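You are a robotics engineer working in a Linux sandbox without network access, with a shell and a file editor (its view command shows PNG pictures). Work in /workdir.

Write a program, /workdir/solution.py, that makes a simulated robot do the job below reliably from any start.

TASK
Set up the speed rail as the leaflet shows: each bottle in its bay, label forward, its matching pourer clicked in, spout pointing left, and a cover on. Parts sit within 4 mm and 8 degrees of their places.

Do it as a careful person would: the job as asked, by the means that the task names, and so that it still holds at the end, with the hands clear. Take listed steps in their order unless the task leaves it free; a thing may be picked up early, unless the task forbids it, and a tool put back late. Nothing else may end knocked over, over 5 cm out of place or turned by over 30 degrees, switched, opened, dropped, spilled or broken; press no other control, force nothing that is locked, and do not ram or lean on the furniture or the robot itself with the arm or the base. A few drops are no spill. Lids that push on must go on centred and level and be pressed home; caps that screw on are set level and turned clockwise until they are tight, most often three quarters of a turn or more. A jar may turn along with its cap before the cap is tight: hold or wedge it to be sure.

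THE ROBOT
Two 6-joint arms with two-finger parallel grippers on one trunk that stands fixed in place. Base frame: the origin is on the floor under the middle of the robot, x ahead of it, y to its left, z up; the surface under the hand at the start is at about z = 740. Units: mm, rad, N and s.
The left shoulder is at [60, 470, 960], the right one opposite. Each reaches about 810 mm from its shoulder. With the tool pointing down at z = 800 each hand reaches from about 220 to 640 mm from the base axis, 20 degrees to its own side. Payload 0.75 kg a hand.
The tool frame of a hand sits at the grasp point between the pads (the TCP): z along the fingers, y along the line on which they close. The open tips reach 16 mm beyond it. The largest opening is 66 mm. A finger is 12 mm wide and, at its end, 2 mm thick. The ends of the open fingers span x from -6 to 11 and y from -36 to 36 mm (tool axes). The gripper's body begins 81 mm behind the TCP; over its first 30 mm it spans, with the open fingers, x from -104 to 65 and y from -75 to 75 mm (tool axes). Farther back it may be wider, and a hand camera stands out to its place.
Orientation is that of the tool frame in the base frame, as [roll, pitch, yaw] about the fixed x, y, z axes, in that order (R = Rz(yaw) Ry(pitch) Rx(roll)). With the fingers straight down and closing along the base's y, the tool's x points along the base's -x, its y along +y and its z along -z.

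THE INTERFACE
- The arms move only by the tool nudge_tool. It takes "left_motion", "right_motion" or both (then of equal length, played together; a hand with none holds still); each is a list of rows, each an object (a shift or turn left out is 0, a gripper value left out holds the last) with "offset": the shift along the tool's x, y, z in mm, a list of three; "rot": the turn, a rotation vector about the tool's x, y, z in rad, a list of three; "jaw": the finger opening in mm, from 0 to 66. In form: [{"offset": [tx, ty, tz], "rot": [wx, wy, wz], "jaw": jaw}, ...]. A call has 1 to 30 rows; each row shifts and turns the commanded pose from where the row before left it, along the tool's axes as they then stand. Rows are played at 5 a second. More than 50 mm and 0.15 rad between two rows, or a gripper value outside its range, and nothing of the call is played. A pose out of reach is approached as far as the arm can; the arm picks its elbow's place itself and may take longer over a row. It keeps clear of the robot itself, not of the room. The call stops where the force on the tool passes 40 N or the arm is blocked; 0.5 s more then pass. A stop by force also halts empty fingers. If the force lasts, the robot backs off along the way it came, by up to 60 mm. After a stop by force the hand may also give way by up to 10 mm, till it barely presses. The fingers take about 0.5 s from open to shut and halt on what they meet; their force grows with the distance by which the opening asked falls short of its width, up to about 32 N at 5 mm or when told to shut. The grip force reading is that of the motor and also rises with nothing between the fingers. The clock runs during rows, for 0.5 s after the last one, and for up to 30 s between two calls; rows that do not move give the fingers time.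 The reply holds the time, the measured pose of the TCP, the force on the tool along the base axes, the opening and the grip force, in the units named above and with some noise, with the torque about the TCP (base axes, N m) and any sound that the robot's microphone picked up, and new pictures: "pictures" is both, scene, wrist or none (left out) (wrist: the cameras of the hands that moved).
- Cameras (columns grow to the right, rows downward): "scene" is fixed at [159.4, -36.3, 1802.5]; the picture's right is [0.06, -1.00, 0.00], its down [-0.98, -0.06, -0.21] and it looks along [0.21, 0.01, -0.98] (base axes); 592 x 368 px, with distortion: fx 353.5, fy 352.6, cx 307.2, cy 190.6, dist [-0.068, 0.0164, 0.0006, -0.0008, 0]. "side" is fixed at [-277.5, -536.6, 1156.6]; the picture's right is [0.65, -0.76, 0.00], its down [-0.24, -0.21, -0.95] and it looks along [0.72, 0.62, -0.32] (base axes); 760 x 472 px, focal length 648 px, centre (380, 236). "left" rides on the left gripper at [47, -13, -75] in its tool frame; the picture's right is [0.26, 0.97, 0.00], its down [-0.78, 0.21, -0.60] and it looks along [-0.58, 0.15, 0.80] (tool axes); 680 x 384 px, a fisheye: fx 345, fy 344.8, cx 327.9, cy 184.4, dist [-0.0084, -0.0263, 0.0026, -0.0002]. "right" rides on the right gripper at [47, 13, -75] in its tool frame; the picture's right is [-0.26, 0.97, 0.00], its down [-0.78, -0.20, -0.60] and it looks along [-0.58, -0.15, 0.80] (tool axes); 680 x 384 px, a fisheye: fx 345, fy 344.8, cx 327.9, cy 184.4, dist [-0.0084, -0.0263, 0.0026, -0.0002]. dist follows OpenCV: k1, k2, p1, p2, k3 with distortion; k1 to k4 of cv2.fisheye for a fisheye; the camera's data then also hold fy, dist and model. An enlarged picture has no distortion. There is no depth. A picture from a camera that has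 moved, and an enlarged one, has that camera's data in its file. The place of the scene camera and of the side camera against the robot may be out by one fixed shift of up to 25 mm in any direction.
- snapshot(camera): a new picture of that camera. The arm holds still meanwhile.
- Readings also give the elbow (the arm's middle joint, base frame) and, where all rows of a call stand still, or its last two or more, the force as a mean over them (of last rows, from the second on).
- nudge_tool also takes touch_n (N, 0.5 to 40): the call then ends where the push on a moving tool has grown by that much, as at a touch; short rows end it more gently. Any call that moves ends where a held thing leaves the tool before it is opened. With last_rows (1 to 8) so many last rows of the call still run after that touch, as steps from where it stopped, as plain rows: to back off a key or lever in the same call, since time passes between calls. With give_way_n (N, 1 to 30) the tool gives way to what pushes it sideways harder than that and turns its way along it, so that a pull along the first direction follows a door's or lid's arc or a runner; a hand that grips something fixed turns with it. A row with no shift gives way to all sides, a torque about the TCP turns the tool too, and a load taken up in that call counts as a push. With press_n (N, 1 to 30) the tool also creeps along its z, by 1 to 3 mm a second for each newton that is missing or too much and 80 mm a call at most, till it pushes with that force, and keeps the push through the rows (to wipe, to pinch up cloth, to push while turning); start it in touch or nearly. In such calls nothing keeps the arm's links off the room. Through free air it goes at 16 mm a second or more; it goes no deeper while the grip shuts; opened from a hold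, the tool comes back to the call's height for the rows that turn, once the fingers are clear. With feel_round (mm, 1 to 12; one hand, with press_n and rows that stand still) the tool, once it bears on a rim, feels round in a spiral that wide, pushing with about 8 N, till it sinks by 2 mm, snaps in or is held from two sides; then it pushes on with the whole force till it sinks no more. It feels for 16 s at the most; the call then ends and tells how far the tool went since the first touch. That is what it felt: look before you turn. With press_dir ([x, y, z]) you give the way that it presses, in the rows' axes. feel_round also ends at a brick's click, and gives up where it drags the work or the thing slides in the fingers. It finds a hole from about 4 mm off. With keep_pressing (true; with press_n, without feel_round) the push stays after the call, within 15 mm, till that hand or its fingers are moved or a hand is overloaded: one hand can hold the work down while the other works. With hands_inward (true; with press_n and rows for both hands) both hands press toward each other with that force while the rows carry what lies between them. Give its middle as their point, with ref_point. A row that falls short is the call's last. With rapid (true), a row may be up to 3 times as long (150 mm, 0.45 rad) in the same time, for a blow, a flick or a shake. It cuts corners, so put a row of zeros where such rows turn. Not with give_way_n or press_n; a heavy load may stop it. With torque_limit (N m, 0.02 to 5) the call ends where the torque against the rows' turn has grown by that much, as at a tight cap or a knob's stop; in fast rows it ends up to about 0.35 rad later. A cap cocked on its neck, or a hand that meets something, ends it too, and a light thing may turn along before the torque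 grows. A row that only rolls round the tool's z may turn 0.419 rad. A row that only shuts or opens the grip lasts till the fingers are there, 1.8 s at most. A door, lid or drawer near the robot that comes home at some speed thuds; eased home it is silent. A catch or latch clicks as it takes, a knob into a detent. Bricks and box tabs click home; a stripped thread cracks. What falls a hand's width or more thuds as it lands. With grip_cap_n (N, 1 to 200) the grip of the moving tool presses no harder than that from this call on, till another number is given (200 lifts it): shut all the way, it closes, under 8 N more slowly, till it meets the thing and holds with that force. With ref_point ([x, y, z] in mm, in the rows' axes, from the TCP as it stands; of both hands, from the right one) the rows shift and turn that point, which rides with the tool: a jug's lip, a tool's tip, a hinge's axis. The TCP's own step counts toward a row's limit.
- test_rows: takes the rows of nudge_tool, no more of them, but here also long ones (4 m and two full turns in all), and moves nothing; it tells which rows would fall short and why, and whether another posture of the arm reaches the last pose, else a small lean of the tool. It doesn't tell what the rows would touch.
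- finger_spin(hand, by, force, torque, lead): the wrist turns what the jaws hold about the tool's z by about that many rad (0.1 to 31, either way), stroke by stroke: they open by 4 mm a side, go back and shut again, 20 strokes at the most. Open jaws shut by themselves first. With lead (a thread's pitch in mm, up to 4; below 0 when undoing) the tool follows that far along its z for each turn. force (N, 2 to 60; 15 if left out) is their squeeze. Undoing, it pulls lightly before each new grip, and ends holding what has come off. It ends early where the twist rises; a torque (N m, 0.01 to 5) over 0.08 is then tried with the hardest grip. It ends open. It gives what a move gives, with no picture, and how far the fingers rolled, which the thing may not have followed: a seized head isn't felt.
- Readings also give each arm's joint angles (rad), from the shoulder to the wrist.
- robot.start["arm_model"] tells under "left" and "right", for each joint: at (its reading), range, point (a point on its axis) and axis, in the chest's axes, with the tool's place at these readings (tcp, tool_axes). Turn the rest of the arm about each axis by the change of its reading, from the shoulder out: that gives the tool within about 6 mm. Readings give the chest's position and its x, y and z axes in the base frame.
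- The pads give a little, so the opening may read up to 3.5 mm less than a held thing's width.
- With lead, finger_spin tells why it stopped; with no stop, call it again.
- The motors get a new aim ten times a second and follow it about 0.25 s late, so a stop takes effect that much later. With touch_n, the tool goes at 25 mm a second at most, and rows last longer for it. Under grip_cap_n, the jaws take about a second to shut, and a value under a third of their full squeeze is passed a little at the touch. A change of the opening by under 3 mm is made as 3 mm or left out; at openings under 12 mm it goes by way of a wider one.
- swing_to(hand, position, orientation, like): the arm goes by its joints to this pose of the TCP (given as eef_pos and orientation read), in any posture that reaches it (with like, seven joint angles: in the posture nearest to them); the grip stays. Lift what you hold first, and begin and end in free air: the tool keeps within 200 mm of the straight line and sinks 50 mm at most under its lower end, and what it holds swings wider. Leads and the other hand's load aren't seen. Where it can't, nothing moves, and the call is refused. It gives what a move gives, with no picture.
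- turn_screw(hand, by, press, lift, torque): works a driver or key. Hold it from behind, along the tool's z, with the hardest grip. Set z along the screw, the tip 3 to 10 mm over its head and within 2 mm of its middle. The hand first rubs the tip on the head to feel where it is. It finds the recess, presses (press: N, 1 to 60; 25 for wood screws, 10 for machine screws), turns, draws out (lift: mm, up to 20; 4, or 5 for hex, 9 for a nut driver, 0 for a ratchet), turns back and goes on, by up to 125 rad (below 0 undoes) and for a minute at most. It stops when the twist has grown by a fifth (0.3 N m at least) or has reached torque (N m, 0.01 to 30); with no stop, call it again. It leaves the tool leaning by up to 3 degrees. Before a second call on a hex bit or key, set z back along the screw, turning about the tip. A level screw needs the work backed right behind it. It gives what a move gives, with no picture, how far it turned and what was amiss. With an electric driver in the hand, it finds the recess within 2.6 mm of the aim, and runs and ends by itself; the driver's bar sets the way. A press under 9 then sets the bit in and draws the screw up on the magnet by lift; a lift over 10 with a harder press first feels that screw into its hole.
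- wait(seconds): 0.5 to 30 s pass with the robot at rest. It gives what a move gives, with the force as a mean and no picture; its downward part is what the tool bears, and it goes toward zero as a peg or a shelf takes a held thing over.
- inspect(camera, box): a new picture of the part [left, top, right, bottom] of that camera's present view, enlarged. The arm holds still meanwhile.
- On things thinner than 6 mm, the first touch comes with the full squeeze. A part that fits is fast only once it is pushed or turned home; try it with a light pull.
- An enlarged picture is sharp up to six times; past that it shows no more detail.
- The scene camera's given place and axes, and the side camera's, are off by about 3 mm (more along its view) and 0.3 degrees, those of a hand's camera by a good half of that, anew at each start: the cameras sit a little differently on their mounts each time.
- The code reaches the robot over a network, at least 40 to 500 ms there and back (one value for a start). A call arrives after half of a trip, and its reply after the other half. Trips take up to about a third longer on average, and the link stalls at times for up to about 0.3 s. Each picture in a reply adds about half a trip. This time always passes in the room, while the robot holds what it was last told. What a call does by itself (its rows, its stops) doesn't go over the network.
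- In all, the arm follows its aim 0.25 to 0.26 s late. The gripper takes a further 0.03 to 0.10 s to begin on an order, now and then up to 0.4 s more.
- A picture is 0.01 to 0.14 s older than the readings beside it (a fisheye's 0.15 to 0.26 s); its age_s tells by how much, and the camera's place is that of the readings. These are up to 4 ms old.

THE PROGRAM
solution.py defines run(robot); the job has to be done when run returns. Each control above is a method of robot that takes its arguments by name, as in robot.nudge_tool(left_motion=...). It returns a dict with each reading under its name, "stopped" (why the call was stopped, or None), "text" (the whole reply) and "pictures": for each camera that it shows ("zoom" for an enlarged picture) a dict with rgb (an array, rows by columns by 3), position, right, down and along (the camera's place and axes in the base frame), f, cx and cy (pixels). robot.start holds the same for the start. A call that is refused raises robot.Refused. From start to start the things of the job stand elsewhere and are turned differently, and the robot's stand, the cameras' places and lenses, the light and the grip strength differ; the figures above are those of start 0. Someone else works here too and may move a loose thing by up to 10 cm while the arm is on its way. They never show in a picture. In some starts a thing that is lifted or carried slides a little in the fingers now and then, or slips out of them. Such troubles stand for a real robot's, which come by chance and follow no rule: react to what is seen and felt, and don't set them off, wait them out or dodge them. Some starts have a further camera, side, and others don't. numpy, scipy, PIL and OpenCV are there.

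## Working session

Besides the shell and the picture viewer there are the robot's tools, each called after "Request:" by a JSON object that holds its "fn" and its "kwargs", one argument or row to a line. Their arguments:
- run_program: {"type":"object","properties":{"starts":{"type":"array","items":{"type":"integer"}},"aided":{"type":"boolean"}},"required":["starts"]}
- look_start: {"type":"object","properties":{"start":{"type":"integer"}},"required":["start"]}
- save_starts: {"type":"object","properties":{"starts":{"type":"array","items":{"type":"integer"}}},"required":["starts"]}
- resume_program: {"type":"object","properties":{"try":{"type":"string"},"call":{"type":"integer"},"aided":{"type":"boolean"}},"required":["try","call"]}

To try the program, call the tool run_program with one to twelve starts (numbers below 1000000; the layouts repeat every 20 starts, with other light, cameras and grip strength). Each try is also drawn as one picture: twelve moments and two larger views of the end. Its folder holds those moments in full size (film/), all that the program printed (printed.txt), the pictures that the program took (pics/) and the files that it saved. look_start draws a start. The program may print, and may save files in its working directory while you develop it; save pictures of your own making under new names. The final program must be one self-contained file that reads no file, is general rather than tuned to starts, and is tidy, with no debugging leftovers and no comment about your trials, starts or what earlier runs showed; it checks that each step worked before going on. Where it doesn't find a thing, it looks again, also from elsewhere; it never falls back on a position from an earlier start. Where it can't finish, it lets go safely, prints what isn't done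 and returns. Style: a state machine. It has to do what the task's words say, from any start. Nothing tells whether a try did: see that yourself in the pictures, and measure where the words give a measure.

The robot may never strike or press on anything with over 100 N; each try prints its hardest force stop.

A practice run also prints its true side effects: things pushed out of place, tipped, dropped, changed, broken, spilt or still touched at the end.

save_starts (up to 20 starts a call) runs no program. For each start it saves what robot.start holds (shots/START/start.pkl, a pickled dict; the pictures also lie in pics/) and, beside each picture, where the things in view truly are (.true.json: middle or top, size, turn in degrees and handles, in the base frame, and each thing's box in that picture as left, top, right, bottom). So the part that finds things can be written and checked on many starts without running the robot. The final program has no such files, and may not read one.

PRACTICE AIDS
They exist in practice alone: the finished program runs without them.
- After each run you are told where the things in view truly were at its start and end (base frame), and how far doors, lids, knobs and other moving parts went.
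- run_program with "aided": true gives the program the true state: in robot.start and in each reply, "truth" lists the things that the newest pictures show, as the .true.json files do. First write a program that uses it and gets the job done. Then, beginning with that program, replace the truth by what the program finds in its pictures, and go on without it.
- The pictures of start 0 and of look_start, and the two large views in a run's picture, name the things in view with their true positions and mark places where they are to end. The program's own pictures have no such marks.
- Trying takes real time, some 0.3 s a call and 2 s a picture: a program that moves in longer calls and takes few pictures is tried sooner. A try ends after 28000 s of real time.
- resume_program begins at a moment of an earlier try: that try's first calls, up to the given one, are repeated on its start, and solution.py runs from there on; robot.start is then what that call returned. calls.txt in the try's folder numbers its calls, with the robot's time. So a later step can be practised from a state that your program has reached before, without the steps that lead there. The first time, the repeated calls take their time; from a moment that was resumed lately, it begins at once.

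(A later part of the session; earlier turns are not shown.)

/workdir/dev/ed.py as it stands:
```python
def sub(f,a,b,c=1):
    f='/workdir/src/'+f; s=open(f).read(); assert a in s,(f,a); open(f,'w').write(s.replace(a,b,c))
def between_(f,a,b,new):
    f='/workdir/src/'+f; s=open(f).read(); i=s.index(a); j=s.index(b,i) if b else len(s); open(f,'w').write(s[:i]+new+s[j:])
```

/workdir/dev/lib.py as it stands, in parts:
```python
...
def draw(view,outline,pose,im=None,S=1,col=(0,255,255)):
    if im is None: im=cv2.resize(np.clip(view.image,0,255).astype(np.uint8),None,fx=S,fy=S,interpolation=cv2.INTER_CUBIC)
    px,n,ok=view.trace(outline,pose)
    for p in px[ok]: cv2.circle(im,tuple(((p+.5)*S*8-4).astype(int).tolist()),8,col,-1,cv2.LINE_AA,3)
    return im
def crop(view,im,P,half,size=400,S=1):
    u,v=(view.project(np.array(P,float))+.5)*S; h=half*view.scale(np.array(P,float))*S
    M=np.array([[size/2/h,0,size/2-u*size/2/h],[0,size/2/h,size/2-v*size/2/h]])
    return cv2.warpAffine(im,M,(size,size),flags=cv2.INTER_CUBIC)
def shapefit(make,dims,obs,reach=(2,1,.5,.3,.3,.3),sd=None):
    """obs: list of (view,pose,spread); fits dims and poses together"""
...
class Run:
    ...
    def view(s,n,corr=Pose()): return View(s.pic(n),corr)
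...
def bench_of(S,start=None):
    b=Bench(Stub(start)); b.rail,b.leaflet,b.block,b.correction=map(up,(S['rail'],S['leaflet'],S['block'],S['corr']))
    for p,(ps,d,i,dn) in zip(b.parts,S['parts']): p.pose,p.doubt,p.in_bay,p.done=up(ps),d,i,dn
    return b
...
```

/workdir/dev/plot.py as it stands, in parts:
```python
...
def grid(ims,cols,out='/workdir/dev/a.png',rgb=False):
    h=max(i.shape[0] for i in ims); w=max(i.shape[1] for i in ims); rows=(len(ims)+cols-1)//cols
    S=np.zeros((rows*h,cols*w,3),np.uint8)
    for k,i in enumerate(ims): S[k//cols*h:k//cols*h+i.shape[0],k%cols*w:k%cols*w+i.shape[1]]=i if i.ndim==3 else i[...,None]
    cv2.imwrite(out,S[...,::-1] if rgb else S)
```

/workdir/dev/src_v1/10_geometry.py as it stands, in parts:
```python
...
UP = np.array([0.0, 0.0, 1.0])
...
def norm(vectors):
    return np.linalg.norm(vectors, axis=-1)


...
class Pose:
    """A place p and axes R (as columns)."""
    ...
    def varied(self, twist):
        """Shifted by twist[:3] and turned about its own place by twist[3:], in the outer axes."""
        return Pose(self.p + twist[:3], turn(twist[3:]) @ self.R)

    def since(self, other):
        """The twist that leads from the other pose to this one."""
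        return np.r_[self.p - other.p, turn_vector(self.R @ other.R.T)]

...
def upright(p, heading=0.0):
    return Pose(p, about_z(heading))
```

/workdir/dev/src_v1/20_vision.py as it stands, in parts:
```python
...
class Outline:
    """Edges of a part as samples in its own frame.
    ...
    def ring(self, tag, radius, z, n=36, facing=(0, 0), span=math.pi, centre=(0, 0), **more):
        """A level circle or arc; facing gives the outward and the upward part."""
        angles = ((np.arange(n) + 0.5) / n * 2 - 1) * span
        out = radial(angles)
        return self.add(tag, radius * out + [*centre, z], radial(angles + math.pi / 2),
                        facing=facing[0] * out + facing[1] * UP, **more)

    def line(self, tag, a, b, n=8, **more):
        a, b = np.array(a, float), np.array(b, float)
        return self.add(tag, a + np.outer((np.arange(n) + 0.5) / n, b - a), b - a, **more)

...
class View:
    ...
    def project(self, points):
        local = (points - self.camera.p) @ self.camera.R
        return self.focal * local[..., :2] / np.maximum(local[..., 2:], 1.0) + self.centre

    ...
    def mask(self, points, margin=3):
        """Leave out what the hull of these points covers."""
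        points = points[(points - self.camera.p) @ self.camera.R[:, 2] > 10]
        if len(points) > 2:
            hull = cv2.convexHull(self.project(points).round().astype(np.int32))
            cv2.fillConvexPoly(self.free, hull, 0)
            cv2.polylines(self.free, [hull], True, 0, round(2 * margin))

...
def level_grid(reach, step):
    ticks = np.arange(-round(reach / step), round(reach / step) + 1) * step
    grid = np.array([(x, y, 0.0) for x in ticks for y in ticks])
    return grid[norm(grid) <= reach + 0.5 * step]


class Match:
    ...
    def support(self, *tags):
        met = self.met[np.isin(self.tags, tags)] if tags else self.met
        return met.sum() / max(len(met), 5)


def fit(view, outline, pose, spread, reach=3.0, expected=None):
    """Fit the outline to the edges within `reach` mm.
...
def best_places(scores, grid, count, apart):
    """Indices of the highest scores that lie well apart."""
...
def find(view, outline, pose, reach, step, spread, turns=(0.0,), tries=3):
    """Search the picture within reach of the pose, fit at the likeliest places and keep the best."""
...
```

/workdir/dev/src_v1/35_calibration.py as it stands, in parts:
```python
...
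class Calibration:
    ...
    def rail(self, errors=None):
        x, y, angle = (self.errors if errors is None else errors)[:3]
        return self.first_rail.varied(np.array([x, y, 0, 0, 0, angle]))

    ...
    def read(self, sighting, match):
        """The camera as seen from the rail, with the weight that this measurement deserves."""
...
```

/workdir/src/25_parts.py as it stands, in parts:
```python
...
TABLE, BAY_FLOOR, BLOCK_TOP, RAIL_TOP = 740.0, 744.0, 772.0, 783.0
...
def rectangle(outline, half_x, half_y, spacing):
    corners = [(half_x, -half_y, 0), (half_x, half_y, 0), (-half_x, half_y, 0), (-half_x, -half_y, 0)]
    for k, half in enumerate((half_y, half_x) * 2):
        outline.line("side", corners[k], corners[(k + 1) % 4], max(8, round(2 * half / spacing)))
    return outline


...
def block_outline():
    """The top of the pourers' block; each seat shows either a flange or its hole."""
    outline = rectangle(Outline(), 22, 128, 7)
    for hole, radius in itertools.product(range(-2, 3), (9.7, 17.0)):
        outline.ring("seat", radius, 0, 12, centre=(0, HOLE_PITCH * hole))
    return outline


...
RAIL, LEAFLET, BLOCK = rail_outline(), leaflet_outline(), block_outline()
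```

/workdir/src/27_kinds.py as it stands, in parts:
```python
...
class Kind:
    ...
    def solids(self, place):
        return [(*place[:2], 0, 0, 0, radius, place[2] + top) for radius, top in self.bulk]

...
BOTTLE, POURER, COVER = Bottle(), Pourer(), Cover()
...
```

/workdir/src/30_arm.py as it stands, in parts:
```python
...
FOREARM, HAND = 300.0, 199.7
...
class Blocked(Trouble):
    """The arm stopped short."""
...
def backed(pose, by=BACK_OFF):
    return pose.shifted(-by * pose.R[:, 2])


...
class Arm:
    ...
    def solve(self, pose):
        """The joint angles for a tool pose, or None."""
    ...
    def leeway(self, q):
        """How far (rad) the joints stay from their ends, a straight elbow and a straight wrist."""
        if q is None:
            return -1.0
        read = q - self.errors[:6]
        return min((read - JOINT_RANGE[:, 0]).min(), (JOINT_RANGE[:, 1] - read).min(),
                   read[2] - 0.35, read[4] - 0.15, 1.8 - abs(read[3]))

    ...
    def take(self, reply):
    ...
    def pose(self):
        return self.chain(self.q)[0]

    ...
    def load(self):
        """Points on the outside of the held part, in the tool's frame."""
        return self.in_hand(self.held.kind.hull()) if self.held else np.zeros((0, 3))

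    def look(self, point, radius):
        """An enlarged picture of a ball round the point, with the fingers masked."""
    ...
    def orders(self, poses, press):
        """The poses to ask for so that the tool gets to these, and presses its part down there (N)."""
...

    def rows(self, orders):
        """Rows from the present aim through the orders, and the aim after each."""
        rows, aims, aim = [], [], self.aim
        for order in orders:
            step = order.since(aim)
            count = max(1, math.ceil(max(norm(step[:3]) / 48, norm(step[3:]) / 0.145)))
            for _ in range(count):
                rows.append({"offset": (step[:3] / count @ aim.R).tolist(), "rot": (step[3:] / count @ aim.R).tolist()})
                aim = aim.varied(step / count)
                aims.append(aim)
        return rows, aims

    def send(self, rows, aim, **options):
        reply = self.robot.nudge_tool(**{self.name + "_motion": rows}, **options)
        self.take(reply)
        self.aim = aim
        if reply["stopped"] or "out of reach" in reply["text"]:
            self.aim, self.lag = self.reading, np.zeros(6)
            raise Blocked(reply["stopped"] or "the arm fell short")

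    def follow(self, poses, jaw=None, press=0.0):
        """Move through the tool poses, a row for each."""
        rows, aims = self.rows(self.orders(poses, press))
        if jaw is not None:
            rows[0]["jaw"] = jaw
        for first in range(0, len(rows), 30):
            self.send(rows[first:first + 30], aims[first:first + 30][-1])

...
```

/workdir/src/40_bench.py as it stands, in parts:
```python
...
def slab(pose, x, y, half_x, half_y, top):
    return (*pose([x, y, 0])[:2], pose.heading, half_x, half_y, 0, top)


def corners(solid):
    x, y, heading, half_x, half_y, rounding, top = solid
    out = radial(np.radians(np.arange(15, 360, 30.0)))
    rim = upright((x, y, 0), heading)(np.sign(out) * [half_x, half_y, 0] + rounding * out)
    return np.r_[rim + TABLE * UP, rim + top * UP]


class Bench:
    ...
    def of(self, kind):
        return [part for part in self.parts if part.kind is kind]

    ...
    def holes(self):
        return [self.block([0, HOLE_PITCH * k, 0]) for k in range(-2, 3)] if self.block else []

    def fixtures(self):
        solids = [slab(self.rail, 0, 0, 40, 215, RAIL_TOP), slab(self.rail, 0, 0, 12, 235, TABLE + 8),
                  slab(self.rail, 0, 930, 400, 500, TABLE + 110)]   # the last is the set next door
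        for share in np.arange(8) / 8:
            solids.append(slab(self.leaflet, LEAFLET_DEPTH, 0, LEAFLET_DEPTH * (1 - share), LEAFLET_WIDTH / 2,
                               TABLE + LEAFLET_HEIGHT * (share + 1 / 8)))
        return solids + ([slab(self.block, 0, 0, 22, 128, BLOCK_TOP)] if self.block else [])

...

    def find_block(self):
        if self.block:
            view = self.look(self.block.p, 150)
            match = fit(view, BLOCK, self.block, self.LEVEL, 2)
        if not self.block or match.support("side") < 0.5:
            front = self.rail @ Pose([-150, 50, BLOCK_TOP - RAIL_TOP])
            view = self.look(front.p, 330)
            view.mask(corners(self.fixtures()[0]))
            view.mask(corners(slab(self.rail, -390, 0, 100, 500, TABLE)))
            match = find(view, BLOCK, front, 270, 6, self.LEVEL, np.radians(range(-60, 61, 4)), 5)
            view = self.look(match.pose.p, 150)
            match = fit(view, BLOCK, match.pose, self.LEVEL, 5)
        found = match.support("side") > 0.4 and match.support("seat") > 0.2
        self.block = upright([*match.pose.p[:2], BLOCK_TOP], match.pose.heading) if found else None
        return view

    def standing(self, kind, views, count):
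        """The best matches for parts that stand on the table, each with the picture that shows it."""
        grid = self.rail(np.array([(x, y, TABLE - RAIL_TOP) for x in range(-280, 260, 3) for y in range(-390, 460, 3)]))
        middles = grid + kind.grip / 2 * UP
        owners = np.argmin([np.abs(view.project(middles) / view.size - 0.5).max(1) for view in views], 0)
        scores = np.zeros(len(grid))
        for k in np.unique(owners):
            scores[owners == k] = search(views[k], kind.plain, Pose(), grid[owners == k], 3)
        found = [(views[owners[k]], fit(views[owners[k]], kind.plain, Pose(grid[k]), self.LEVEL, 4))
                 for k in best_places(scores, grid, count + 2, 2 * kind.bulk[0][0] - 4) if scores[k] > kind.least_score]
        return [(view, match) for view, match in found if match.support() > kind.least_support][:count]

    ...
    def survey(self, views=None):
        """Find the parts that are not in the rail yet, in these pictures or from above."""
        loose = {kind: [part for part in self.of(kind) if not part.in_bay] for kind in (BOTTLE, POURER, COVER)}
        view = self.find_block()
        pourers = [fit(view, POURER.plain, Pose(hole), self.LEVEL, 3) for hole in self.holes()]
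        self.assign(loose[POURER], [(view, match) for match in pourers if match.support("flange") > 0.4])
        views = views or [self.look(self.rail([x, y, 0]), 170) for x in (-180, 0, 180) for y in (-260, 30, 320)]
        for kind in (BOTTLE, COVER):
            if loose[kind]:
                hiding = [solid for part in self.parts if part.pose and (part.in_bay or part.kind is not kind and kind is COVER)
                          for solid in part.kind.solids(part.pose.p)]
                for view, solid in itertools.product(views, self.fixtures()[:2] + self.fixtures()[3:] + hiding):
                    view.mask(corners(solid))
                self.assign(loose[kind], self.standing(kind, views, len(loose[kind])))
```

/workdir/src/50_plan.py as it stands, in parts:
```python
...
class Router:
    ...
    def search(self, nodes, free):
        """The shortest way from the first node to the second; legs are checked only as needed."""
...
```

```bash
cd /workdir; cat dev/plot.py; cat > dev/t7.py <<'EOF'
exec(open('/workdir/dev/lib.py').read())
ims=[]
for run,n in (('021_start0',713),('021_start0',960),('021_start4',620),('021_start4',664)):
    R=Run(run); ST=pickle.load(open(R.dir+'/states.pkl','rb')); m=max(k for k in ST if k<n); b=bench_of(ST[m][1],R.start)
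    idx=[k for k in range(m+1,n+1) if R.log[k-1][0]=='inspect']
    print(run,n,ST[m][0],idx)
    T=R.log[n-1][3]['truth']
    if 'start0' in run:
        views=[R.view(k,b.correction) for k in idx[1:10]]
        covers=[np.array(t['centre'])-[0,0,31] for k in idx for t in R.log[k-1][3]['truth'] if 'cover' in t['name'] and t['centre'][2]<800]
        covers=np.unique(np.round(covers),axis=0)
        for c in covers:
            c=c+[3.5,-3.5,0]*np.array([0,0,0])
            k=np.argmin([np.abs(v.project(c+[0,0,18])/v.size-.5).max() for v in views]); v=views[k]
            g=level_grid(12,3); sc=search(v,COVER.plain,Pose(c),g,3); mm=fit(v,COVER.plain,Pose(c+g[sc.argmax()]),b.LEVEL,4)
            print(c,sc.max().round(2),mm.support().round(2),[round(mm.support(t),2) for t in('band','wall','top')])
            ims.append(crop(v,draw(v,COVER.plain,mm.pose),c+[0,0,20],70,300))
    else:
        v=R.view(idx[0],b.correction); im=None
        for h in b.holes():
            mm=fit(v,POURER.plain,Pose(h),b.LEVEL,3); print(h,mm.pose.p-h,round(mm.support('flange'),2)); im=draw(v,POURER.plain,mm.pose,im)
        mm=fit(v,BLOCK,b.block,b.LEVEL,2); print('block',mm.pose.p-b.block.p,mm.support('side'),mm.support('seat'),[t['centre'] for t in T if 'block' in t['name']])
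        ims.append(crop(v,im,b.block.p,150,600))
grid([cv2.resize(i[...,::-1],(400,400)) for i in ims],4)
EOF
python dev/t7.py
```

```text
import numpy as np, cv2
COL=[(200,0,0),(0,0,220),(0,150,0),(200,0,200),(0,150,200),(0,0,0)]
def plot(series,title='',W=300,H=220,line=False):
    im=np.full((H,W,3),255,np.uint8)
    X=np.concatenate([np.asarray(s[0],float) for s in series]); Y=np.concatenate([np.asarray(s[1],float) for s in series])
    x0,x1,y0,y1=X.min(),X.max()+1e-9,Y.min(),Y.max()+1e-9
    f=lambda x,y:(int(38+(x-x0)/(x1-x0)*(W-45)),int(H-16-(y-y0)/(y1-y0)*(H-34)))
    if x0<0<x1: cv2.line(im,f(0,y0),f(0,y1),(190,)*3)
    if y0<0<y1: cv2.line(im,f(x0,0),f(x1,0),(190,)*3)
    for k,(xs,ys) in enumerate(series):
        P=[f(x,y) for x,y in zip(xs,ys)]
        for p in P: cv2.circle(im,p,2,COL[k%6],-1)
        if line: cv2.polylines(im,[np.array(P)],False,COL[k%6])
    for t,p in ((title,(40,11)),(f'{y1:.3g}',(0,22)),(f'{y0:.3g}',(0,H-16)),(f'{x0:.3g}',(36,H-3)),(f'{x1:.3g}',(W-40,H-3))): cv2.putText(im,t,p,0,.38,(0,0,0))
    return im
def grid(ims,cols,out='/workdir/dev/a.png',rgb=False):
    h=max(i.shape[0] for i in ims); w=max(i.shape[1] for i in ims); rows=(len(ims)+cols-1)//cols
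    S=np.zeros((rows*h,cols*w,3),np.uint8)
    for k,i in enumerate(ims): S[k//cols*h:k//cols*h+i.shape[0],k%cols*w:k%cols*w+i.shape[1]]=i if i.ndim==3 else i[...,None]
    cv2.imwrite(out,S[...,::-1] if rgb else S)
021_start0 713 survey [704, 705, 706, 707, 708, 709, 710, 711, 712, 713]
[228. -62. 740.] 0.33 0.28 [np.float64(0.38), np.float64(0.0), np.float64(0.09)]
[ 250. -121.  740.] 0.33 0.44 [np.float64(0.38), np.float64(0.0), np.float64(0.54)]
[ 271. -252.  740.] 0.39 0.4 [np.float64(0.37), np.float64(0.36), np.float64(0.55)]
[318.  90. 740.] 0.35 0.53 [np.float64(0.41), np.float64(0.58), np.float64(0.72)]
[365.   7. 740.] 0.38 0.41 [np.float64(0.38), np.float64(0.43), np.float64(0.44)]
021_start0 960 survey [950, 951, 952, 953, 954, 955, 956, 957, 958, 959, 960]
[228. -62. 740.] 0.34 0.29 [np.float64(0.25), np.float64(0.0), np.float64(0.36)]
021_start4 620 survey [611, 612, 613, 614, 615, 616, 617, 618, 619, 620]
[363.71  90.35 772.  ] [ 3.66 -1.92 -0.01] 0.25
[359.01 142.13 772.  ] [ 3.04 -0.77  0.  ] 0.26
[354.31 193.92 772.  ] [-0.99 -5.57  0.02] 0.96
[349.61 245.71 772.  ] [-0.57 -5.67  0.01] 0.79
[344.91 297.5  772.  ] [-3.49  0.15  0.02] 0.38
block [-1.38 -0.1  -0.11] 0.7443086064933281 0.20996695479528935 []
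021_start4 664 survey [655, 656, 657, 658, 659, 660, 661, 662, 663, 664]
[361.67  90.19 772.  ] [-5.24 -2.23  0.  ] 0.24
[357.3 142.  772. ] [ 4.8  -0.78 -0.01] 0.24
[352.93 193.82 772.  ] [-0.39  1.9   0.01] 0.19
[348.56 245.64 772.  ] [ 0.26 -5.53  0.01] 0.81
[344.19 297.45 772.  ] [-2.85  0.35  0.01] 0.4
block [-0.37  1.01 -0.03] 0.7353342856407581 0.18614892407614203 []
```

View /workdir/dev/a.png

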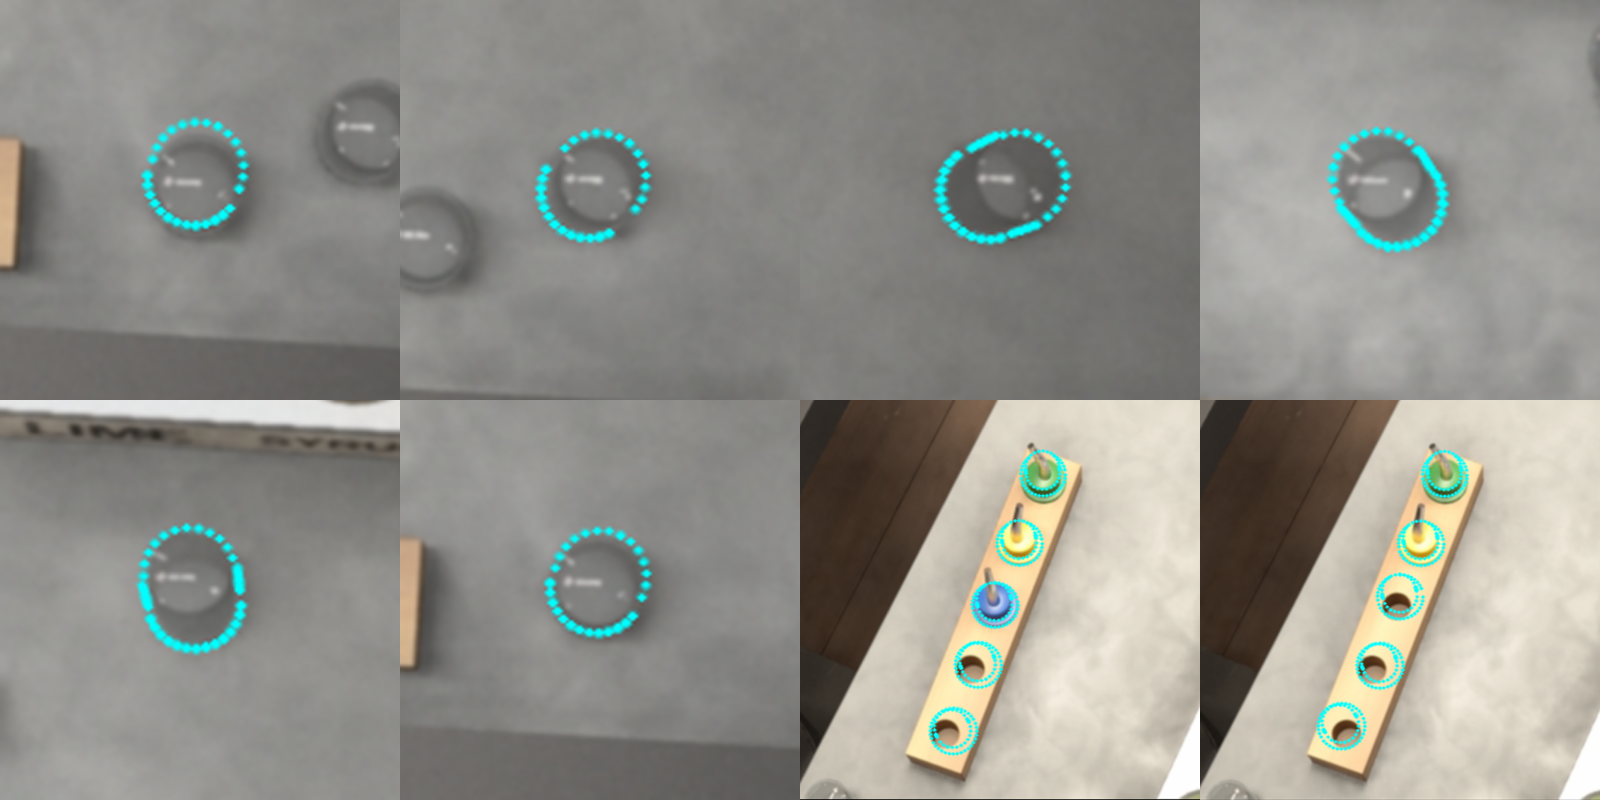

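```bash
cd /workdir; cp -r src dev/src_v2; cat > dev/e17.py <<'EOF'
exec(open('/workdir/dev/ed.py').read())
sub('30_arm.py','''                   read[2] - 0.35, read[4] - 0.15, 1.8 - abs(read[3]))''','''                   0.5 * (read[2] - 0.58), read[4] - 0.15, 1.8 - abs(read[3]))''')
between_('30_arm.py','    def rows(self, orders):','    def follow(','''    def rows(self, orders):
        """Rows from the present aim through the orders, and the aim after each.

        A stretched arm goes slowly, for there the joints' friction reads as a large force.
        """
        rows, aims, aim = [], [], self.aim
        for order in orders:
            step, pace = order.since(aim), np.interp(self.solve(order)[2], (0.7, 1.3), (10, 70))
            wrist_step = norm(backed(order, HAND).p - backed(aim, HAND).p)
            count = max(1, math.ceil(max(norm(step[:3]) / 48, norm(step[3:]) / 0.145, wrist_step / pace)))
            for _ in range(count):
                rows.append({"offset": (step[:3] / count @ aim.R).tolist(), "rot": (step[3:] / count @ aim.R).tolist()})
                aim = aim.varied(step / count)
                aims.append(aim)
        return rows, aims

    def send(self, rows, aim, **options):
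        reply = self.robot.nudge_tool(**{self.name + "_motion": rows}, **options)
        self.take(reply)
        self.aim = aim
        if reply["stopped"] or "out of reach" in reply["text"]:
            self.drift, self.lag = np.zeros(6), np.zeros(6)
            self.aim = self.orders([self.pose], 0)[0]
            raise Blocked(reply["stopped"] or "the arm fell short")

''')
between_('40_bench.py','    def find_block(self):','    def standing(','''    def find_block(self):
        if self.block:
            view = self.look(self.block.p, 160)
            match = find(view, BLOCK, self.block, 14, 2, self.LEVEL, np.radians([-3, -1.5, 0, 1.5, 3]))
        if not self.block or match.support("side") < 0.5 or match.support("seat") < 0.25:
            front = self.rail @ Pose([-150, 50, BLOCK_TOP - RAIL_TOP])
            view = self.look(front.p, 330)
            view.mask(corners(self.fixtures()[0]))
            view.mask(corners(slab(self.rail, -390, 0, 100, 500, TABLE)))
            match = find(view, BLOCK, front, 270, 6, self.LEVEL, np.radians(range(-60, 61, 4)), 5)
            view = self.look(match.pose.p, 160)
            match = find(view, BLOCK, match.pose, 14, 2, self.LEVEL, np.radians([-3, -1.5, 0, 1.5, 3]))
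        found = match.support("side") > 0.4 and match.support("seat") > 0.2
        self.block = upright([*match.pose.p[:2], BLOCK_TOP], match.pose.heading) if found else None
        return view

''')
sub('40_bench.py','''[fit(view, POURER.plain, Pose(hole), self.LEVEL, 3) for hole in self.holes()]''','''[find(view, POURER.plain, Pose(hole), 5, 1.2, self.LEVEL) for hole in self.holes()]''')
EOF
python dev/e17.py; cat > dev/t8.py <<'EOF'
exec(open('/workdir/dev/lib.py').read())
# replay the surveys: block, pourers and covers
P=[];Bk=[];C=[]
for s in range(6):
    R=Run(f'021_start{s}'); ST=pickle.load(open(R.dir+'/states.pkl','rb')); keys=sorted(ST)
    for m,n in zip(keys,keys[1:]):
        if ST[m][0]!='survey' or (s in(1,2) and m>330): continue
        b=bench_of(ST[m][1],R.start); idx=[k for k in range(m+1,n+1) if R.log[k-1][0]=='inspect']
        if not b.block: continue
        v=R.view(idx[0],b.correction); T=R.log[idx[0]-1][3]['truth']
        mm=find(v,BLOCK,b.block,14,2,b.LEVEL,np.radians([-3,-1.5,0,1.5,3])); Bk.append((s,m,mm.support('side'),mm.support('seat'),norm(mm.pose.p-b.block.p)))
        b.block=upright([*mm.pose.p[:2],BLOCK_TOP],mm.pose.heading)
        tp=[np.array(t['centre'][:2]) for t in T if t['name'].endswith('pourer')]
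        for h in b.holes():
            mm=find(v,POURER.plain,Pose(h),5,1.2,b.LEVEL); P.append((s,m,any(norm(t-h[:2])<15 for t in tp),mm.support('flange'),mm.support('collar'),mm.support(),norm(mm.pose.p-h)))
P=np.array(P,float);Bk=np.array(Bk)
for s in range(6):
    x=Bk[Bk[:,0]==s]; print(s,'block',x[:,2:4].min(0),x[:,4].max().round(1),end=' ')
    x=P[P[:,0]==s]; a=x[x[:,2]==1]; c=x[x[:,2]==0]; print('pourer min',a[:,3:6].min(0),a[:,6].max().round(1),'empty max',c[:,3:6].max(0) if len(c) else '')
EOF
time python dev/t8.py
```

```text
0 block [0.8  0.19] 1.7 pourer min [0.69 0.75 0.73] 1.3 empty max [0.31 0.31 0.29]
1 block [0.9  0.54] 0.1 pourer min [0.67 0.66 0.67] 0.4 empty max 
2 block [0.78 0.51] 0.2 pourer min [0.65 0.75 0.71] 0.9 empty max 
3 block [0.86 0.19] 2.2 pourer min [0.68 0.64 0.68] 0.9 empty max [0.29 0.3  0.25]
4 block [0.88 0.23] 6.0 pourer min [0.68 0.6  0.64] 0.7 empty max [0.31 0.3  0.28]
5 block [0.87 0.21] 1.0 pourer min [0.82 0.57 0.69] 0.3 empty max [0.34 0.28 0.26]
real	0m16.422s
user	0m16.215s
sys	0m0.352s
```

```bash
cd /workdir; cat > dev/t9.py <<'EOF'
exec(open('/workdir/dev/lib.py').read())
obs=[]
for s in (0,3,4,5):
    R=Run(f'021_start{s}'); ST=pickle.load(open(R.dir+'/states.pkl','rb')); keys=sorted(ST)
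    m,n=[(m,n) for m,n in zip(keys,keys[1:]) if ST[m][0]=='survey'][-2]
    b=bench_of(ST[m][1],R.start); idx=[k for k in range(m+1,n+1) if R.log[k-1][0]=='inspect']
    v=R.view(idx[0],b.correction); mm=find(v,BLOCK,b.block,14,2,b.LEVEL,np.radians([-3,-1.5,0,1.5,3])); obs.append((v,mm.pose,[5,5,.1,.002,.002,.05]))
def make(hx,hy,r,pitch):
    o=rectangle(Outline(),hx,hy,7) if 0 else Outline()
    c=[(hx,-hy,0),(hx,hy,0),(-hx,hy,0),(-hx,-hy,0)]
    for k in range(4): o.line('side',c[k],c[(k+1)%4],30 if k%2==0 else 8)
    for h in range(-2,3): o.ring('seat',r,0,16,centre=(0,pitch*h))
    return o
print(shapefit(make,dict(hx=22,hy=128,r=10.5,pitch=52),obs)[::2])
EOF
python dev/t9.py
```

```text
Traceback (most recent call last):
  File "/workdir/dev/t9.py", line 7, in <module>
    v=R.view(idx[0],b.correction); mm=find(v,BLOCK,b.block,14,2,b.LEVEL,np.radians([-3,-1.5,0,1.5,3])); obs.append((v,mm.pose,[5,5,.1,.002,.002,.05]))
                                      ~~~~^^^^^^^^^^^^^^^^^^^^^^^^^^^^^^^^^^^^^^^^^^^^^^^^^^^^^^^^^^^^
  File "/workdir/src/20_vision.py", line 255, in find
    poses = [pose.varied([0, 0, 0, 0, 0, angle]) for angle in turns]
             ^^^^^^^^^^^
AttributeError: 'NoneType' object has no attribute 'varied'
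```

```bash
cd /workdir; sed -i 's/^    v=R.view(idx\[0\],b.correction); mm=find/    b.block=[up(ST[k][1]["block"]) for k in keys if ST[k][1]["block"] is not None][-1]; idx=[k for k in idx if True]\n    v=R.view(idx[0] if len(idx)==10 else idx[-10],b.correction); mm=find/' dev/t9.py; python dev/t9.py
```

```text
({'hx': 21.69, 'hy': 127.98, 'r': 10.65, 'pitch': 52.13}, [{'side': 0.97, 'seat': 0.98}, {'side': 0.98, 'seat': 0.99}, {'side': 0.98, 'seat': 0.98}, {'side': 0.98, 'seat': 0.99}])
```

```bash
cd /workdir; sed -i 's/(9.7, 17.0)/(10.65, 17.0)/; s/rectangle(Outline(), 22, 128, 7)/rectangle(Outline(), 21.7, 128, 7)/' src/25_parts.py; cat > dev/t10.py <<'EOF'
exec(open('/workdir/dev/lib.py').read())
out=[]
def standing(self,kind,views,count):
    grid = self.rail(np.array([(x, y, TABLE - RAIL_TOP) for x in range(-280, 260, 3) for y in range(-390, 460, 3)]))
    middles = grid + kind.grip / 2 * UP
    owners = np.argmin([np.abs(view.project(middles) / view.size - 0.5).max(1) for view in views], 0)
    scores = np.zeros(len(grid))
    for k in np.unique(owners):
        scores[owners == k] = search(views[k], kind.plain, Pose(), grid[owners == k], 3)
    for k in best_places(scores, grid, count + 3, 2 * kind.bulk[0][0] - 4):
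        mm=fit(views[owners[k]], kind.plain, Pose(grid[k]), self.LEVEL, 4)
        d=min([norm(np.array(t['centre'][:2])-mm.pose.p[:2]) for t in T if t['name'].endswith(kind.name)],default=99)
        out.append((s,m,kind is COVER,d<12,scores[k],mm.support(),*mm.pose.p[:2]))
for s in range(6):
    R=Run(f'021_start{s}'); ST=pickle.load(open(R.dir+'/states.pkl','rb')); keys=sorted(ST)
    for m,n in [(m,n) for m,n in zip(keys,keys[1:]) if ST[m][0]=='survey'][::2]:
        if (s in(1,2) and m>300) or (s==1 and m>110): continue
        b=bench_of(ST[n][1],R.start); idx=[k for k in range(m+1,n+1) if R.log[k-1][0]=='inspect']
        idx=[k for k in idx if R.log[k-1][2]['box'][2]-R.log[k-1][2]['box'][0]>0]
        W=[R.log[k-1][2]['box'][2]-R.log[k-1][2]['box'][0] for k in idx]
        j=[j for j in range(len(idx)-8) if all(160<w<215 for w in W[j:j+9])]
        if not j: print('skip',s,m,W); continue
        idx=idx[j[-1]:j[-1]+9]; views=[R.view(k,b.correction) for k in idx]; T=[t for k in idx for t in R.log[k-1][3]['truth']]
        self=b; loose = {kind: [part for part in self.of(kind) if not part.in_bay] for kind in (BOTTLE, POURER, COVER)}
        for kind in (BOTTLE,COVER):
            if loose[kind]:
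                hiding = [solid for part in self.parts if part.pose and (part.in_bay or part.kind is not kind and kind is COVER) for solid in part.kind.solids(part.pose.p)]
                for view, solid in itertools.product(views, self.fixtures()[:2] + self.fixtures()[3:] + hiding): view.mask(corners(solid))
                standing(b,kind,views,len(loose[kind]))
out=np.array(out,float)
for c in(0,1):
  for s in range(6):
    x=out[(out[:,2]==c)&(out[:,0]==s)]; a=x[x[:,3]==1]; g=x[x[:,3]==0]
    if len(a): print('cover' if c else 'bottle',s,'true min',a[:,4:6].min(0),(a[:,4]+a[:,5]).min().round(2),'ghost max',g[:,4:6].max(0),(g[:,4]+g[:,5]).max().round(2),g[(g[:,4]+g[:,5]).argmax(),[1,6,7]])
EOF
time python dev/t10.py
```

```text
skip 1 82 [426, 198, 106, 104, 106, 106, 104, 222, 224, 226, 208, 210, 212, 196, 198, 200, 98, 106, 102, 104, 110]
skip 4 81 [322, 144, 98, 98, 98, 98, 98, 176, 168, 158, 180, 170, 162, 182, 172, 164, 98, 98, 98, 98, 98]
skip 4 180 [144, 176, 168, 158, 180, 170, 162, 182, 172, 164]
skip 4 275 [144, 176, 168, 158, 180, 170, 162, 182, 172, 164]
skip 4 369 [144, 176, 168, 158, 180, 170, 162, 182, 172, 164]
skip 4 459 [144, 176, 168, 158, 180, 170, 162, 182, 172, 164]
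skip 4 557 [144, 176, 168, 158, 180, 170, 162, 182, 172, 164]
skip 4 653 [144, 176, 168, 158, 180, 170, 162, 182, 172, 164]
skip 4 707 [144, 176, 168, 158, 180, 170, 162, 182, 172, 164]
skip 4 805 [144, 176, 168, 158, 180, 170, 162, 182, 172, 164]
skip 4 870 [144, 176, 168, 158, 180, 170, 162, 182, 172, 164]
skip 4 964 [144, 176, 168, 158, 180, 170, 162, 182, 172, 164]
skip 4 1062 [144, 176, 168, 158, 180, 170, 162, 182, 172, 164]
skip 5 83 [338, 152, 98, 98, 98, 98, 98, 184, 178, 170, 174, 168, 162, 166, 160, 154, 98, 98, 98, 98, 98]
skip 5 184 [152, 184, 178, 170, 174, 168, 162, 166, 160, 154]
skip 5 281 [152, 184, 178, 170, 174, 168, 162, 166, 160, 154]
skip 5 374 [152, 184, 178, 170, 174, 168, 162, 166, 160, 154]
skip 5 464 [152, 184, 178, 170, 174, 168, 162, 166, 160, 154]
skip 5 554 [152, 184, 178, 170, 174, 168, 162, 166, 160, 154]
skip 5 646 [152, 184, 178, 170, 174, 168, 162, 166, 160, 154]
skip 5 739 [152, 184, 178, 170, 174, 168, 162, 166, 160, 154]
skip 5 836 [152, 184, 178, 170, 174, 168, 162, 166, 160, 154]
skip 5 935 [152, 184, 178, 170, 174, 168, 162, 166, 160, 154]
bottle 0 true min [0.28 0.57] 0.9 ghost max [0.15 0.3 ] 0.45 [193.   478.29 321.43]
bottle 2 true min [0.32 0.68] 1.02 ghost max [0.14 0.29] 0.41 [281.   386.25 386.02]
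bottle 3 true min [0.33 0.54] 0.89 ghost max [0.13 0.22] 0.35 [ 88.   319.84 526.3 ]
cover 0 true min [0.33 0.26] 0.6 ghost max [0.26 0.35] 0.59 [848.   345.84 479.72]
cover 2 true min [0.36 0.38] 0.74 ghost max [0.33 0.37] 0.7 [281.   399.2  422.91]
cover 3 true min [0.41 0.44] 0.87 ghost max [0.23 0.35] 0.56 [390.   347.2  572.08]
real	0m22.678s
user	0m22.558s
sys	0m0.208s
```

```bash
cd /workdir; cat > dev/t11.py <<'EOF'
exec(open('/workdir/dev/lib.py').read())
ims=[]
for s,m,P in ((0,848,(345.84,479.72)),(2,281,(399.2,422.91)),(3,390,(347.2,572.08))):
    R=Run(f'021_start{s}'); ST=pickle.load(open(R.dir+'/states.pkl','rb')); n=min(k for k in ST if k>m); b=bench_of(ST[n][1],R.start)
    idx=[k for k in range(m+1,n+1) if R.log[k-1][0]=='inspect' and R.log[k-1][2]['box'][2]-R.log[k-1][2]['box'][0]>150]; views=[R.view(k,b.correction) for k in idx]
    c=np.array([*P,740]); v=views[np.argmin([np.abs(v.project(c)/v.size-.5).max() for v in views])]
    ims.append(crop(v,draw(v,COVER.plain,Pose(c)),c,150,500))
grid(ims,3,rgb=True)
EOF
python dev/t11.py
```

```text
(no output)
```

View /workdir/dev/a.png

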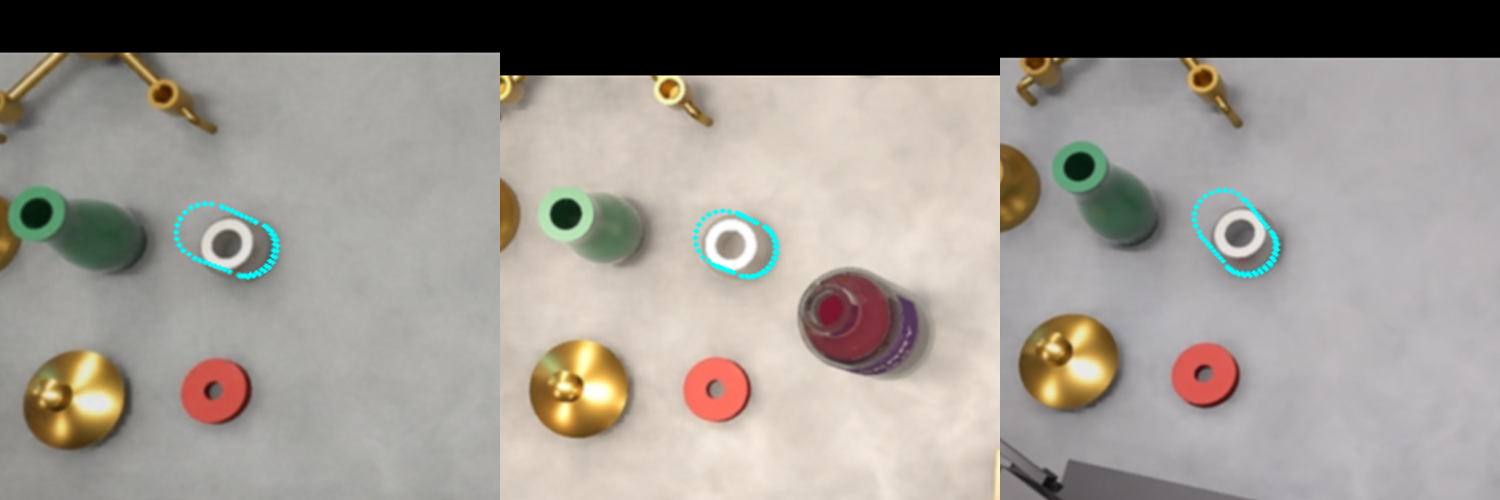

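```bash
cd /workdir; grep -h "  press" runs/021_start*/out.txt | awk '$3>4' | python -c "
import sys,re,numpy as np
for l in sys.stdin:
    a=re.findall(r'\[([^\]]*)\]',l); F=np.array(a[3].split(),float); 
    if 'snap' in l or np.linalg.norm(F)>24: print(l.split()[2],np.array(a[1].split(),float),F,round(np.linalg.norm(F)),'snap' in l)
"; grep -h CHECK runs/021_start[0345]/out.txt | grep -v bottle | cut -c1-150 | head -50
```

```text
16 [ 0.18 -0.15  1.13] [-9.9 -8.9 18.1] 22 True
12 [-0.75 -0.16  1.85] [ 4.4 -5.1 18.7] 20 True
12 [ 0.56 -0.36  2.65] [-5.   5.3 17.2] 19 True
16 [-0.84  0.27  1.22] [ 7.5  8.8 22.4] 25 True
20 [-0.04 -0.06  2.4 ] [ 7.2 -8.4 22.9] 25 False
24 [-0.26  0.94  1.44] [ 2.  -2.2 24.1] 24 True
12 [0.68 0.48 1.14] [-2.9  1.6 19.5] 20 True
24 [-2.58  0.24  1.06] [-3.   5.3 24.1] 25 True
16 [-0.71  0.42  0.9 ] [ 5.8 -8.2 22.4] 25 True
12 [-1.61 -1.32 -0.35] [ 6.5  9.  19.1] 22 True
12 [ 0.57 -0.1   1.67] [ 0.1  1.2 17.7] 18 True
20 [-1.35  0.93  1.23] [-3.1  2.2 20.1] 20 True
12 [-2.09 -1.66 -0.79] [-4.6 -0.8 15.9] 17 True
12 [0.07 0.19 0.88] [ 7.4 -1.2 18.5] 20 True
20 [-2.03  1.93  1.63] [-9.2  7.6 19.6] 23 True
12 [-1.47  2.04  2.01] [ 7.4 -6.5 17.5] 20 True
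12 [-1.01 -1.05  0.13] [-4.8 -0.7 17.6] 18 True
12 [ 0.12 -0.57  1.33] [-4.4  0.  15.7] 16 True
12 [-0.38  0.34  1.85] [-6.4  3.2 13.7] 15 True
12 [-0.46  1.52  1.37] [ 5.5 -6.  19.2] 21 True
7 [-0.07  1.17  1.52] [ 4.  -3.3 15.1] 16 True
[473] CHECK berry pourer [0.05 0.19 1.11] -1.33 ([461.0, -130.0, 904.3], 91.0, 0)
[519] CHECK rum pourer [-1.44 -0.64  1.19] 0.62 ([460.0, 123.0, 904.3], 90.0, 0)
[571] CHECK gin pourer [-0.45 -0.71  2.23] 1.19 ([460.0, 211.0, 904.3], 90.0, 0)
[661] CHECK syrup pourer [-0.2   1.18  1.44] -0.8 ([461.0, -44.0, 904.3], 89.0, 0)
[755] CHECK lime pourer [ 0.13 -2.66  1.6 ] 2.26 ([461.0, 38.0, 904.3], 91.0, 0)
[801] CHECK gin cover [-0.93  2.2  -0.78] 0.13 ([457.0, 212.0, 907.0], 146.0, 0)
[848] CHECK berry cover [ 2.69 -3.39 -3.7 ] 9.72 ([462.0, -130.0, 907.0], -12.0, 0)
[896] CHECK rum cover [ 0.53 -0.63 -1.17] 0.07 ([459.0, 123.0, 907.0], 120.0, 0)
[947] CHECK syrup cover [-0.4   1.55 -1.48] -39.82 ([461.0, -44.0, 907.0], 93.0, 0)
[1020] CHECK lime cover [-0.94  0.28 -0.07] 59.72 ([459.0, 39.0, 907.0], -32.0, 0)
[528] CHECK rum pourer [0.48 0.59 1.84] 0.76 ([462.0, 225.0, 904.3], 90.0, 0)
[578] CHECK lime pourer [0.47 2.12 1.26] 4.32 ([461.0, 142.0, 904.3], 94.0, 0)
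[626] CHECK syrup pourer [-0.49  0.22  0.77] -1.07 ([460.0, 56.0, 904.3], 89.0, 0)
[674] CHECK berry pourer [-1.27 -1.54  1.24] -1.17 ([462.0, -30.0, 904.3], 91.0, 0)
[720] CHECK gin pourer [ 0.25 -0.29  1.71] 1.25 ([461.0, 311.0, 904.3], 91.0, 0)
[769] CHECK rum cover [ 2.08 -1.8  -0.79] 0.03 ([463.0, 225.0, 907.0], -130.0, 0)
[817] CHECK gin cover [-0.9   0.78  0.42] 0.34 ([459.0, 311.0, 907.0], 56.0, 0)
[875] CHECK syrup cover [-1.02 -3.72  0.34] -50.16 ([458.0, 52.0, 907.0], 14.0, 0)
[929] CHECK berry cover [-1.94 -1.41 -0.81] -59.92 ([462.0, -31.0, 907.0], 3.0, 0)
[984] CHECK lime cover [-0.48 -0.17 -1.38] 9.27 ([461.0, 143.0, 907.0], 107.0, 0)
[557] CHECK rum pourer [0.19 0.27 0.62] 0.85 ([562.0, 174.0, 904.3], 91.0, 0)
[609] CHECK berry pourer [-0.16 -3.42  0.9 ] -0.62 ([560.0, -82.0, 904.3], 90.0, 0)
[653] CHECK gin pourer [-0.69  0.56  0.5 ] 0.71 ([560.0, 261.0, 904.3], 91.0, 0)
[757] CHECK lime pourer [0.1  0.22 1.18] -0.11 ([562.0, 90.0, 904.3], 89.0, 0)
[805] CHECK syrup pourer [-1.19  2.01  1.43] 1.24 ([562.0, 6.0, 904.3], 91.0, 0)
[870] CHECK rum cover [-0.24 -0.13 -1.05] -0.3 ([560.0, 174.0, 907.0], 88.0, 0)
[914] CHECK gin cover [ 1.85  1.28 -1.3 ] 0.24 ([560.0, 260.0, 907.0], 85.0, 0)
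[964] CHECK lime cover [ 1.86 -0.32 -0.87] 20.28 ([562.0, 91.0, 907.0], -148.0, 0)
[1015] CHECK syrup cover [ 2.67  1.48 -2.31] 29.94 ([562.0, 6.0, 907.0], 146.0, 0)
[1062] CHECK berry cover [ 0.15  1.97 -2.26] -19.62 ([559.0, -82.0, 907.0], 79.0, 0)
[509] CHECK syrup pourer [-1.1   0.62  0.56] 0.15 ([511.0, -94.0, 904.3], 91.0, 0)
[554] CHECK berry pourer [1.07 0.01 0.68] -0.61 ([511.0, -179.0, 904.3], 90.0, 0)
[600] CHECK gin pourer [-0.8  -0.15  1.95] -0.13 ([512.0, 160.0, 904.3], 90.0, 0)
[646] CHECK lime pourer [-0.22 -0.21  1.46] -0.77 ([510.0, -10.0, 904.3], 88.0, 0)
[693] CHECK rum pourer [-0.74  0.57  1.61] 2.39 ([510.0, 74.0, 904.3], 92.0, 0)
[739] CHECK gin cover [ 0.87 -0.47 -0.53] 0.25 ([511.0, 161.0, 907.0], 96.0, 0)
[787] CHECK berry cover [ 0.24 -0.16 -1.27] 0.16 ([511.0, -180.0, 907.0], 18.0, 0)
[836] CHECK rum cover [ 0.73 -1.33 -1.22] 9.94 ([510.0, 74.0, 907.0], -94.0, 0)
[886] CHECK lime cover [ 2.6   0.01 -2.86] 59.58 ([509.0, -11.0, 907.0], 121.0, 0)
[935] CHECK syrup cover [ 0.28 -0.46 -0.77] -20.27 ([510.0, -96.0, 907.0], 69.0, 0)
```

```bash
cd /workdir; ls runs/021_start5 runs/021_start5/film | head -40; python -c "
import cv2,glob
for f in glob.glob('runs/021_start5/*.png')+glob.glob('runs/021_start5/film/*'): print(f,cv2.imread(f).shape)"
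```

```text
runs/021_start5:
calls.txt
film
film.png
log.pkl
out.txt
pics
printed.txt
sk
solution.py
states.pkl

runs/021_start5/film:
00_0s.png
01_54s.png
02_93s.png
03_147s.png
04_215s.png
05_341s.png
06_469s.png
07_688s.png
08_807s.png
09_995s.png
10_1164s.png
11_1375s.png
runs/021_start5/film.png (1000, 1280, 3)
runs/021_start5/film/01_54s.png (400, 640, 3)
runs/021_start5/film/06_469s.png (400, 640, 3)
runs/021_start5/film/11_1375s.png (400, 640, 3)
runs/021_start5/film/04_215s.png (400, 640, 3)
runs/021_start5/film/08_807s.png (400, 640, 3)
runs/021_start5/film/00_0s.png (400, 640, 3)
runs/021_start5/film/05_341s.png (400, 640, 3)
runs/021_start5/film/07_688s.png (400, 640, 3)
runs/021_start5/film/09_995s.png (400, 640, 3)
runs/021_start5/film/02_93s.png (400, 640, 3)
runs/021_start5/film/10_1164s.png (400, 640, 3)
runs/021_start5/film/03_147s.png (400, 640, 3)
```

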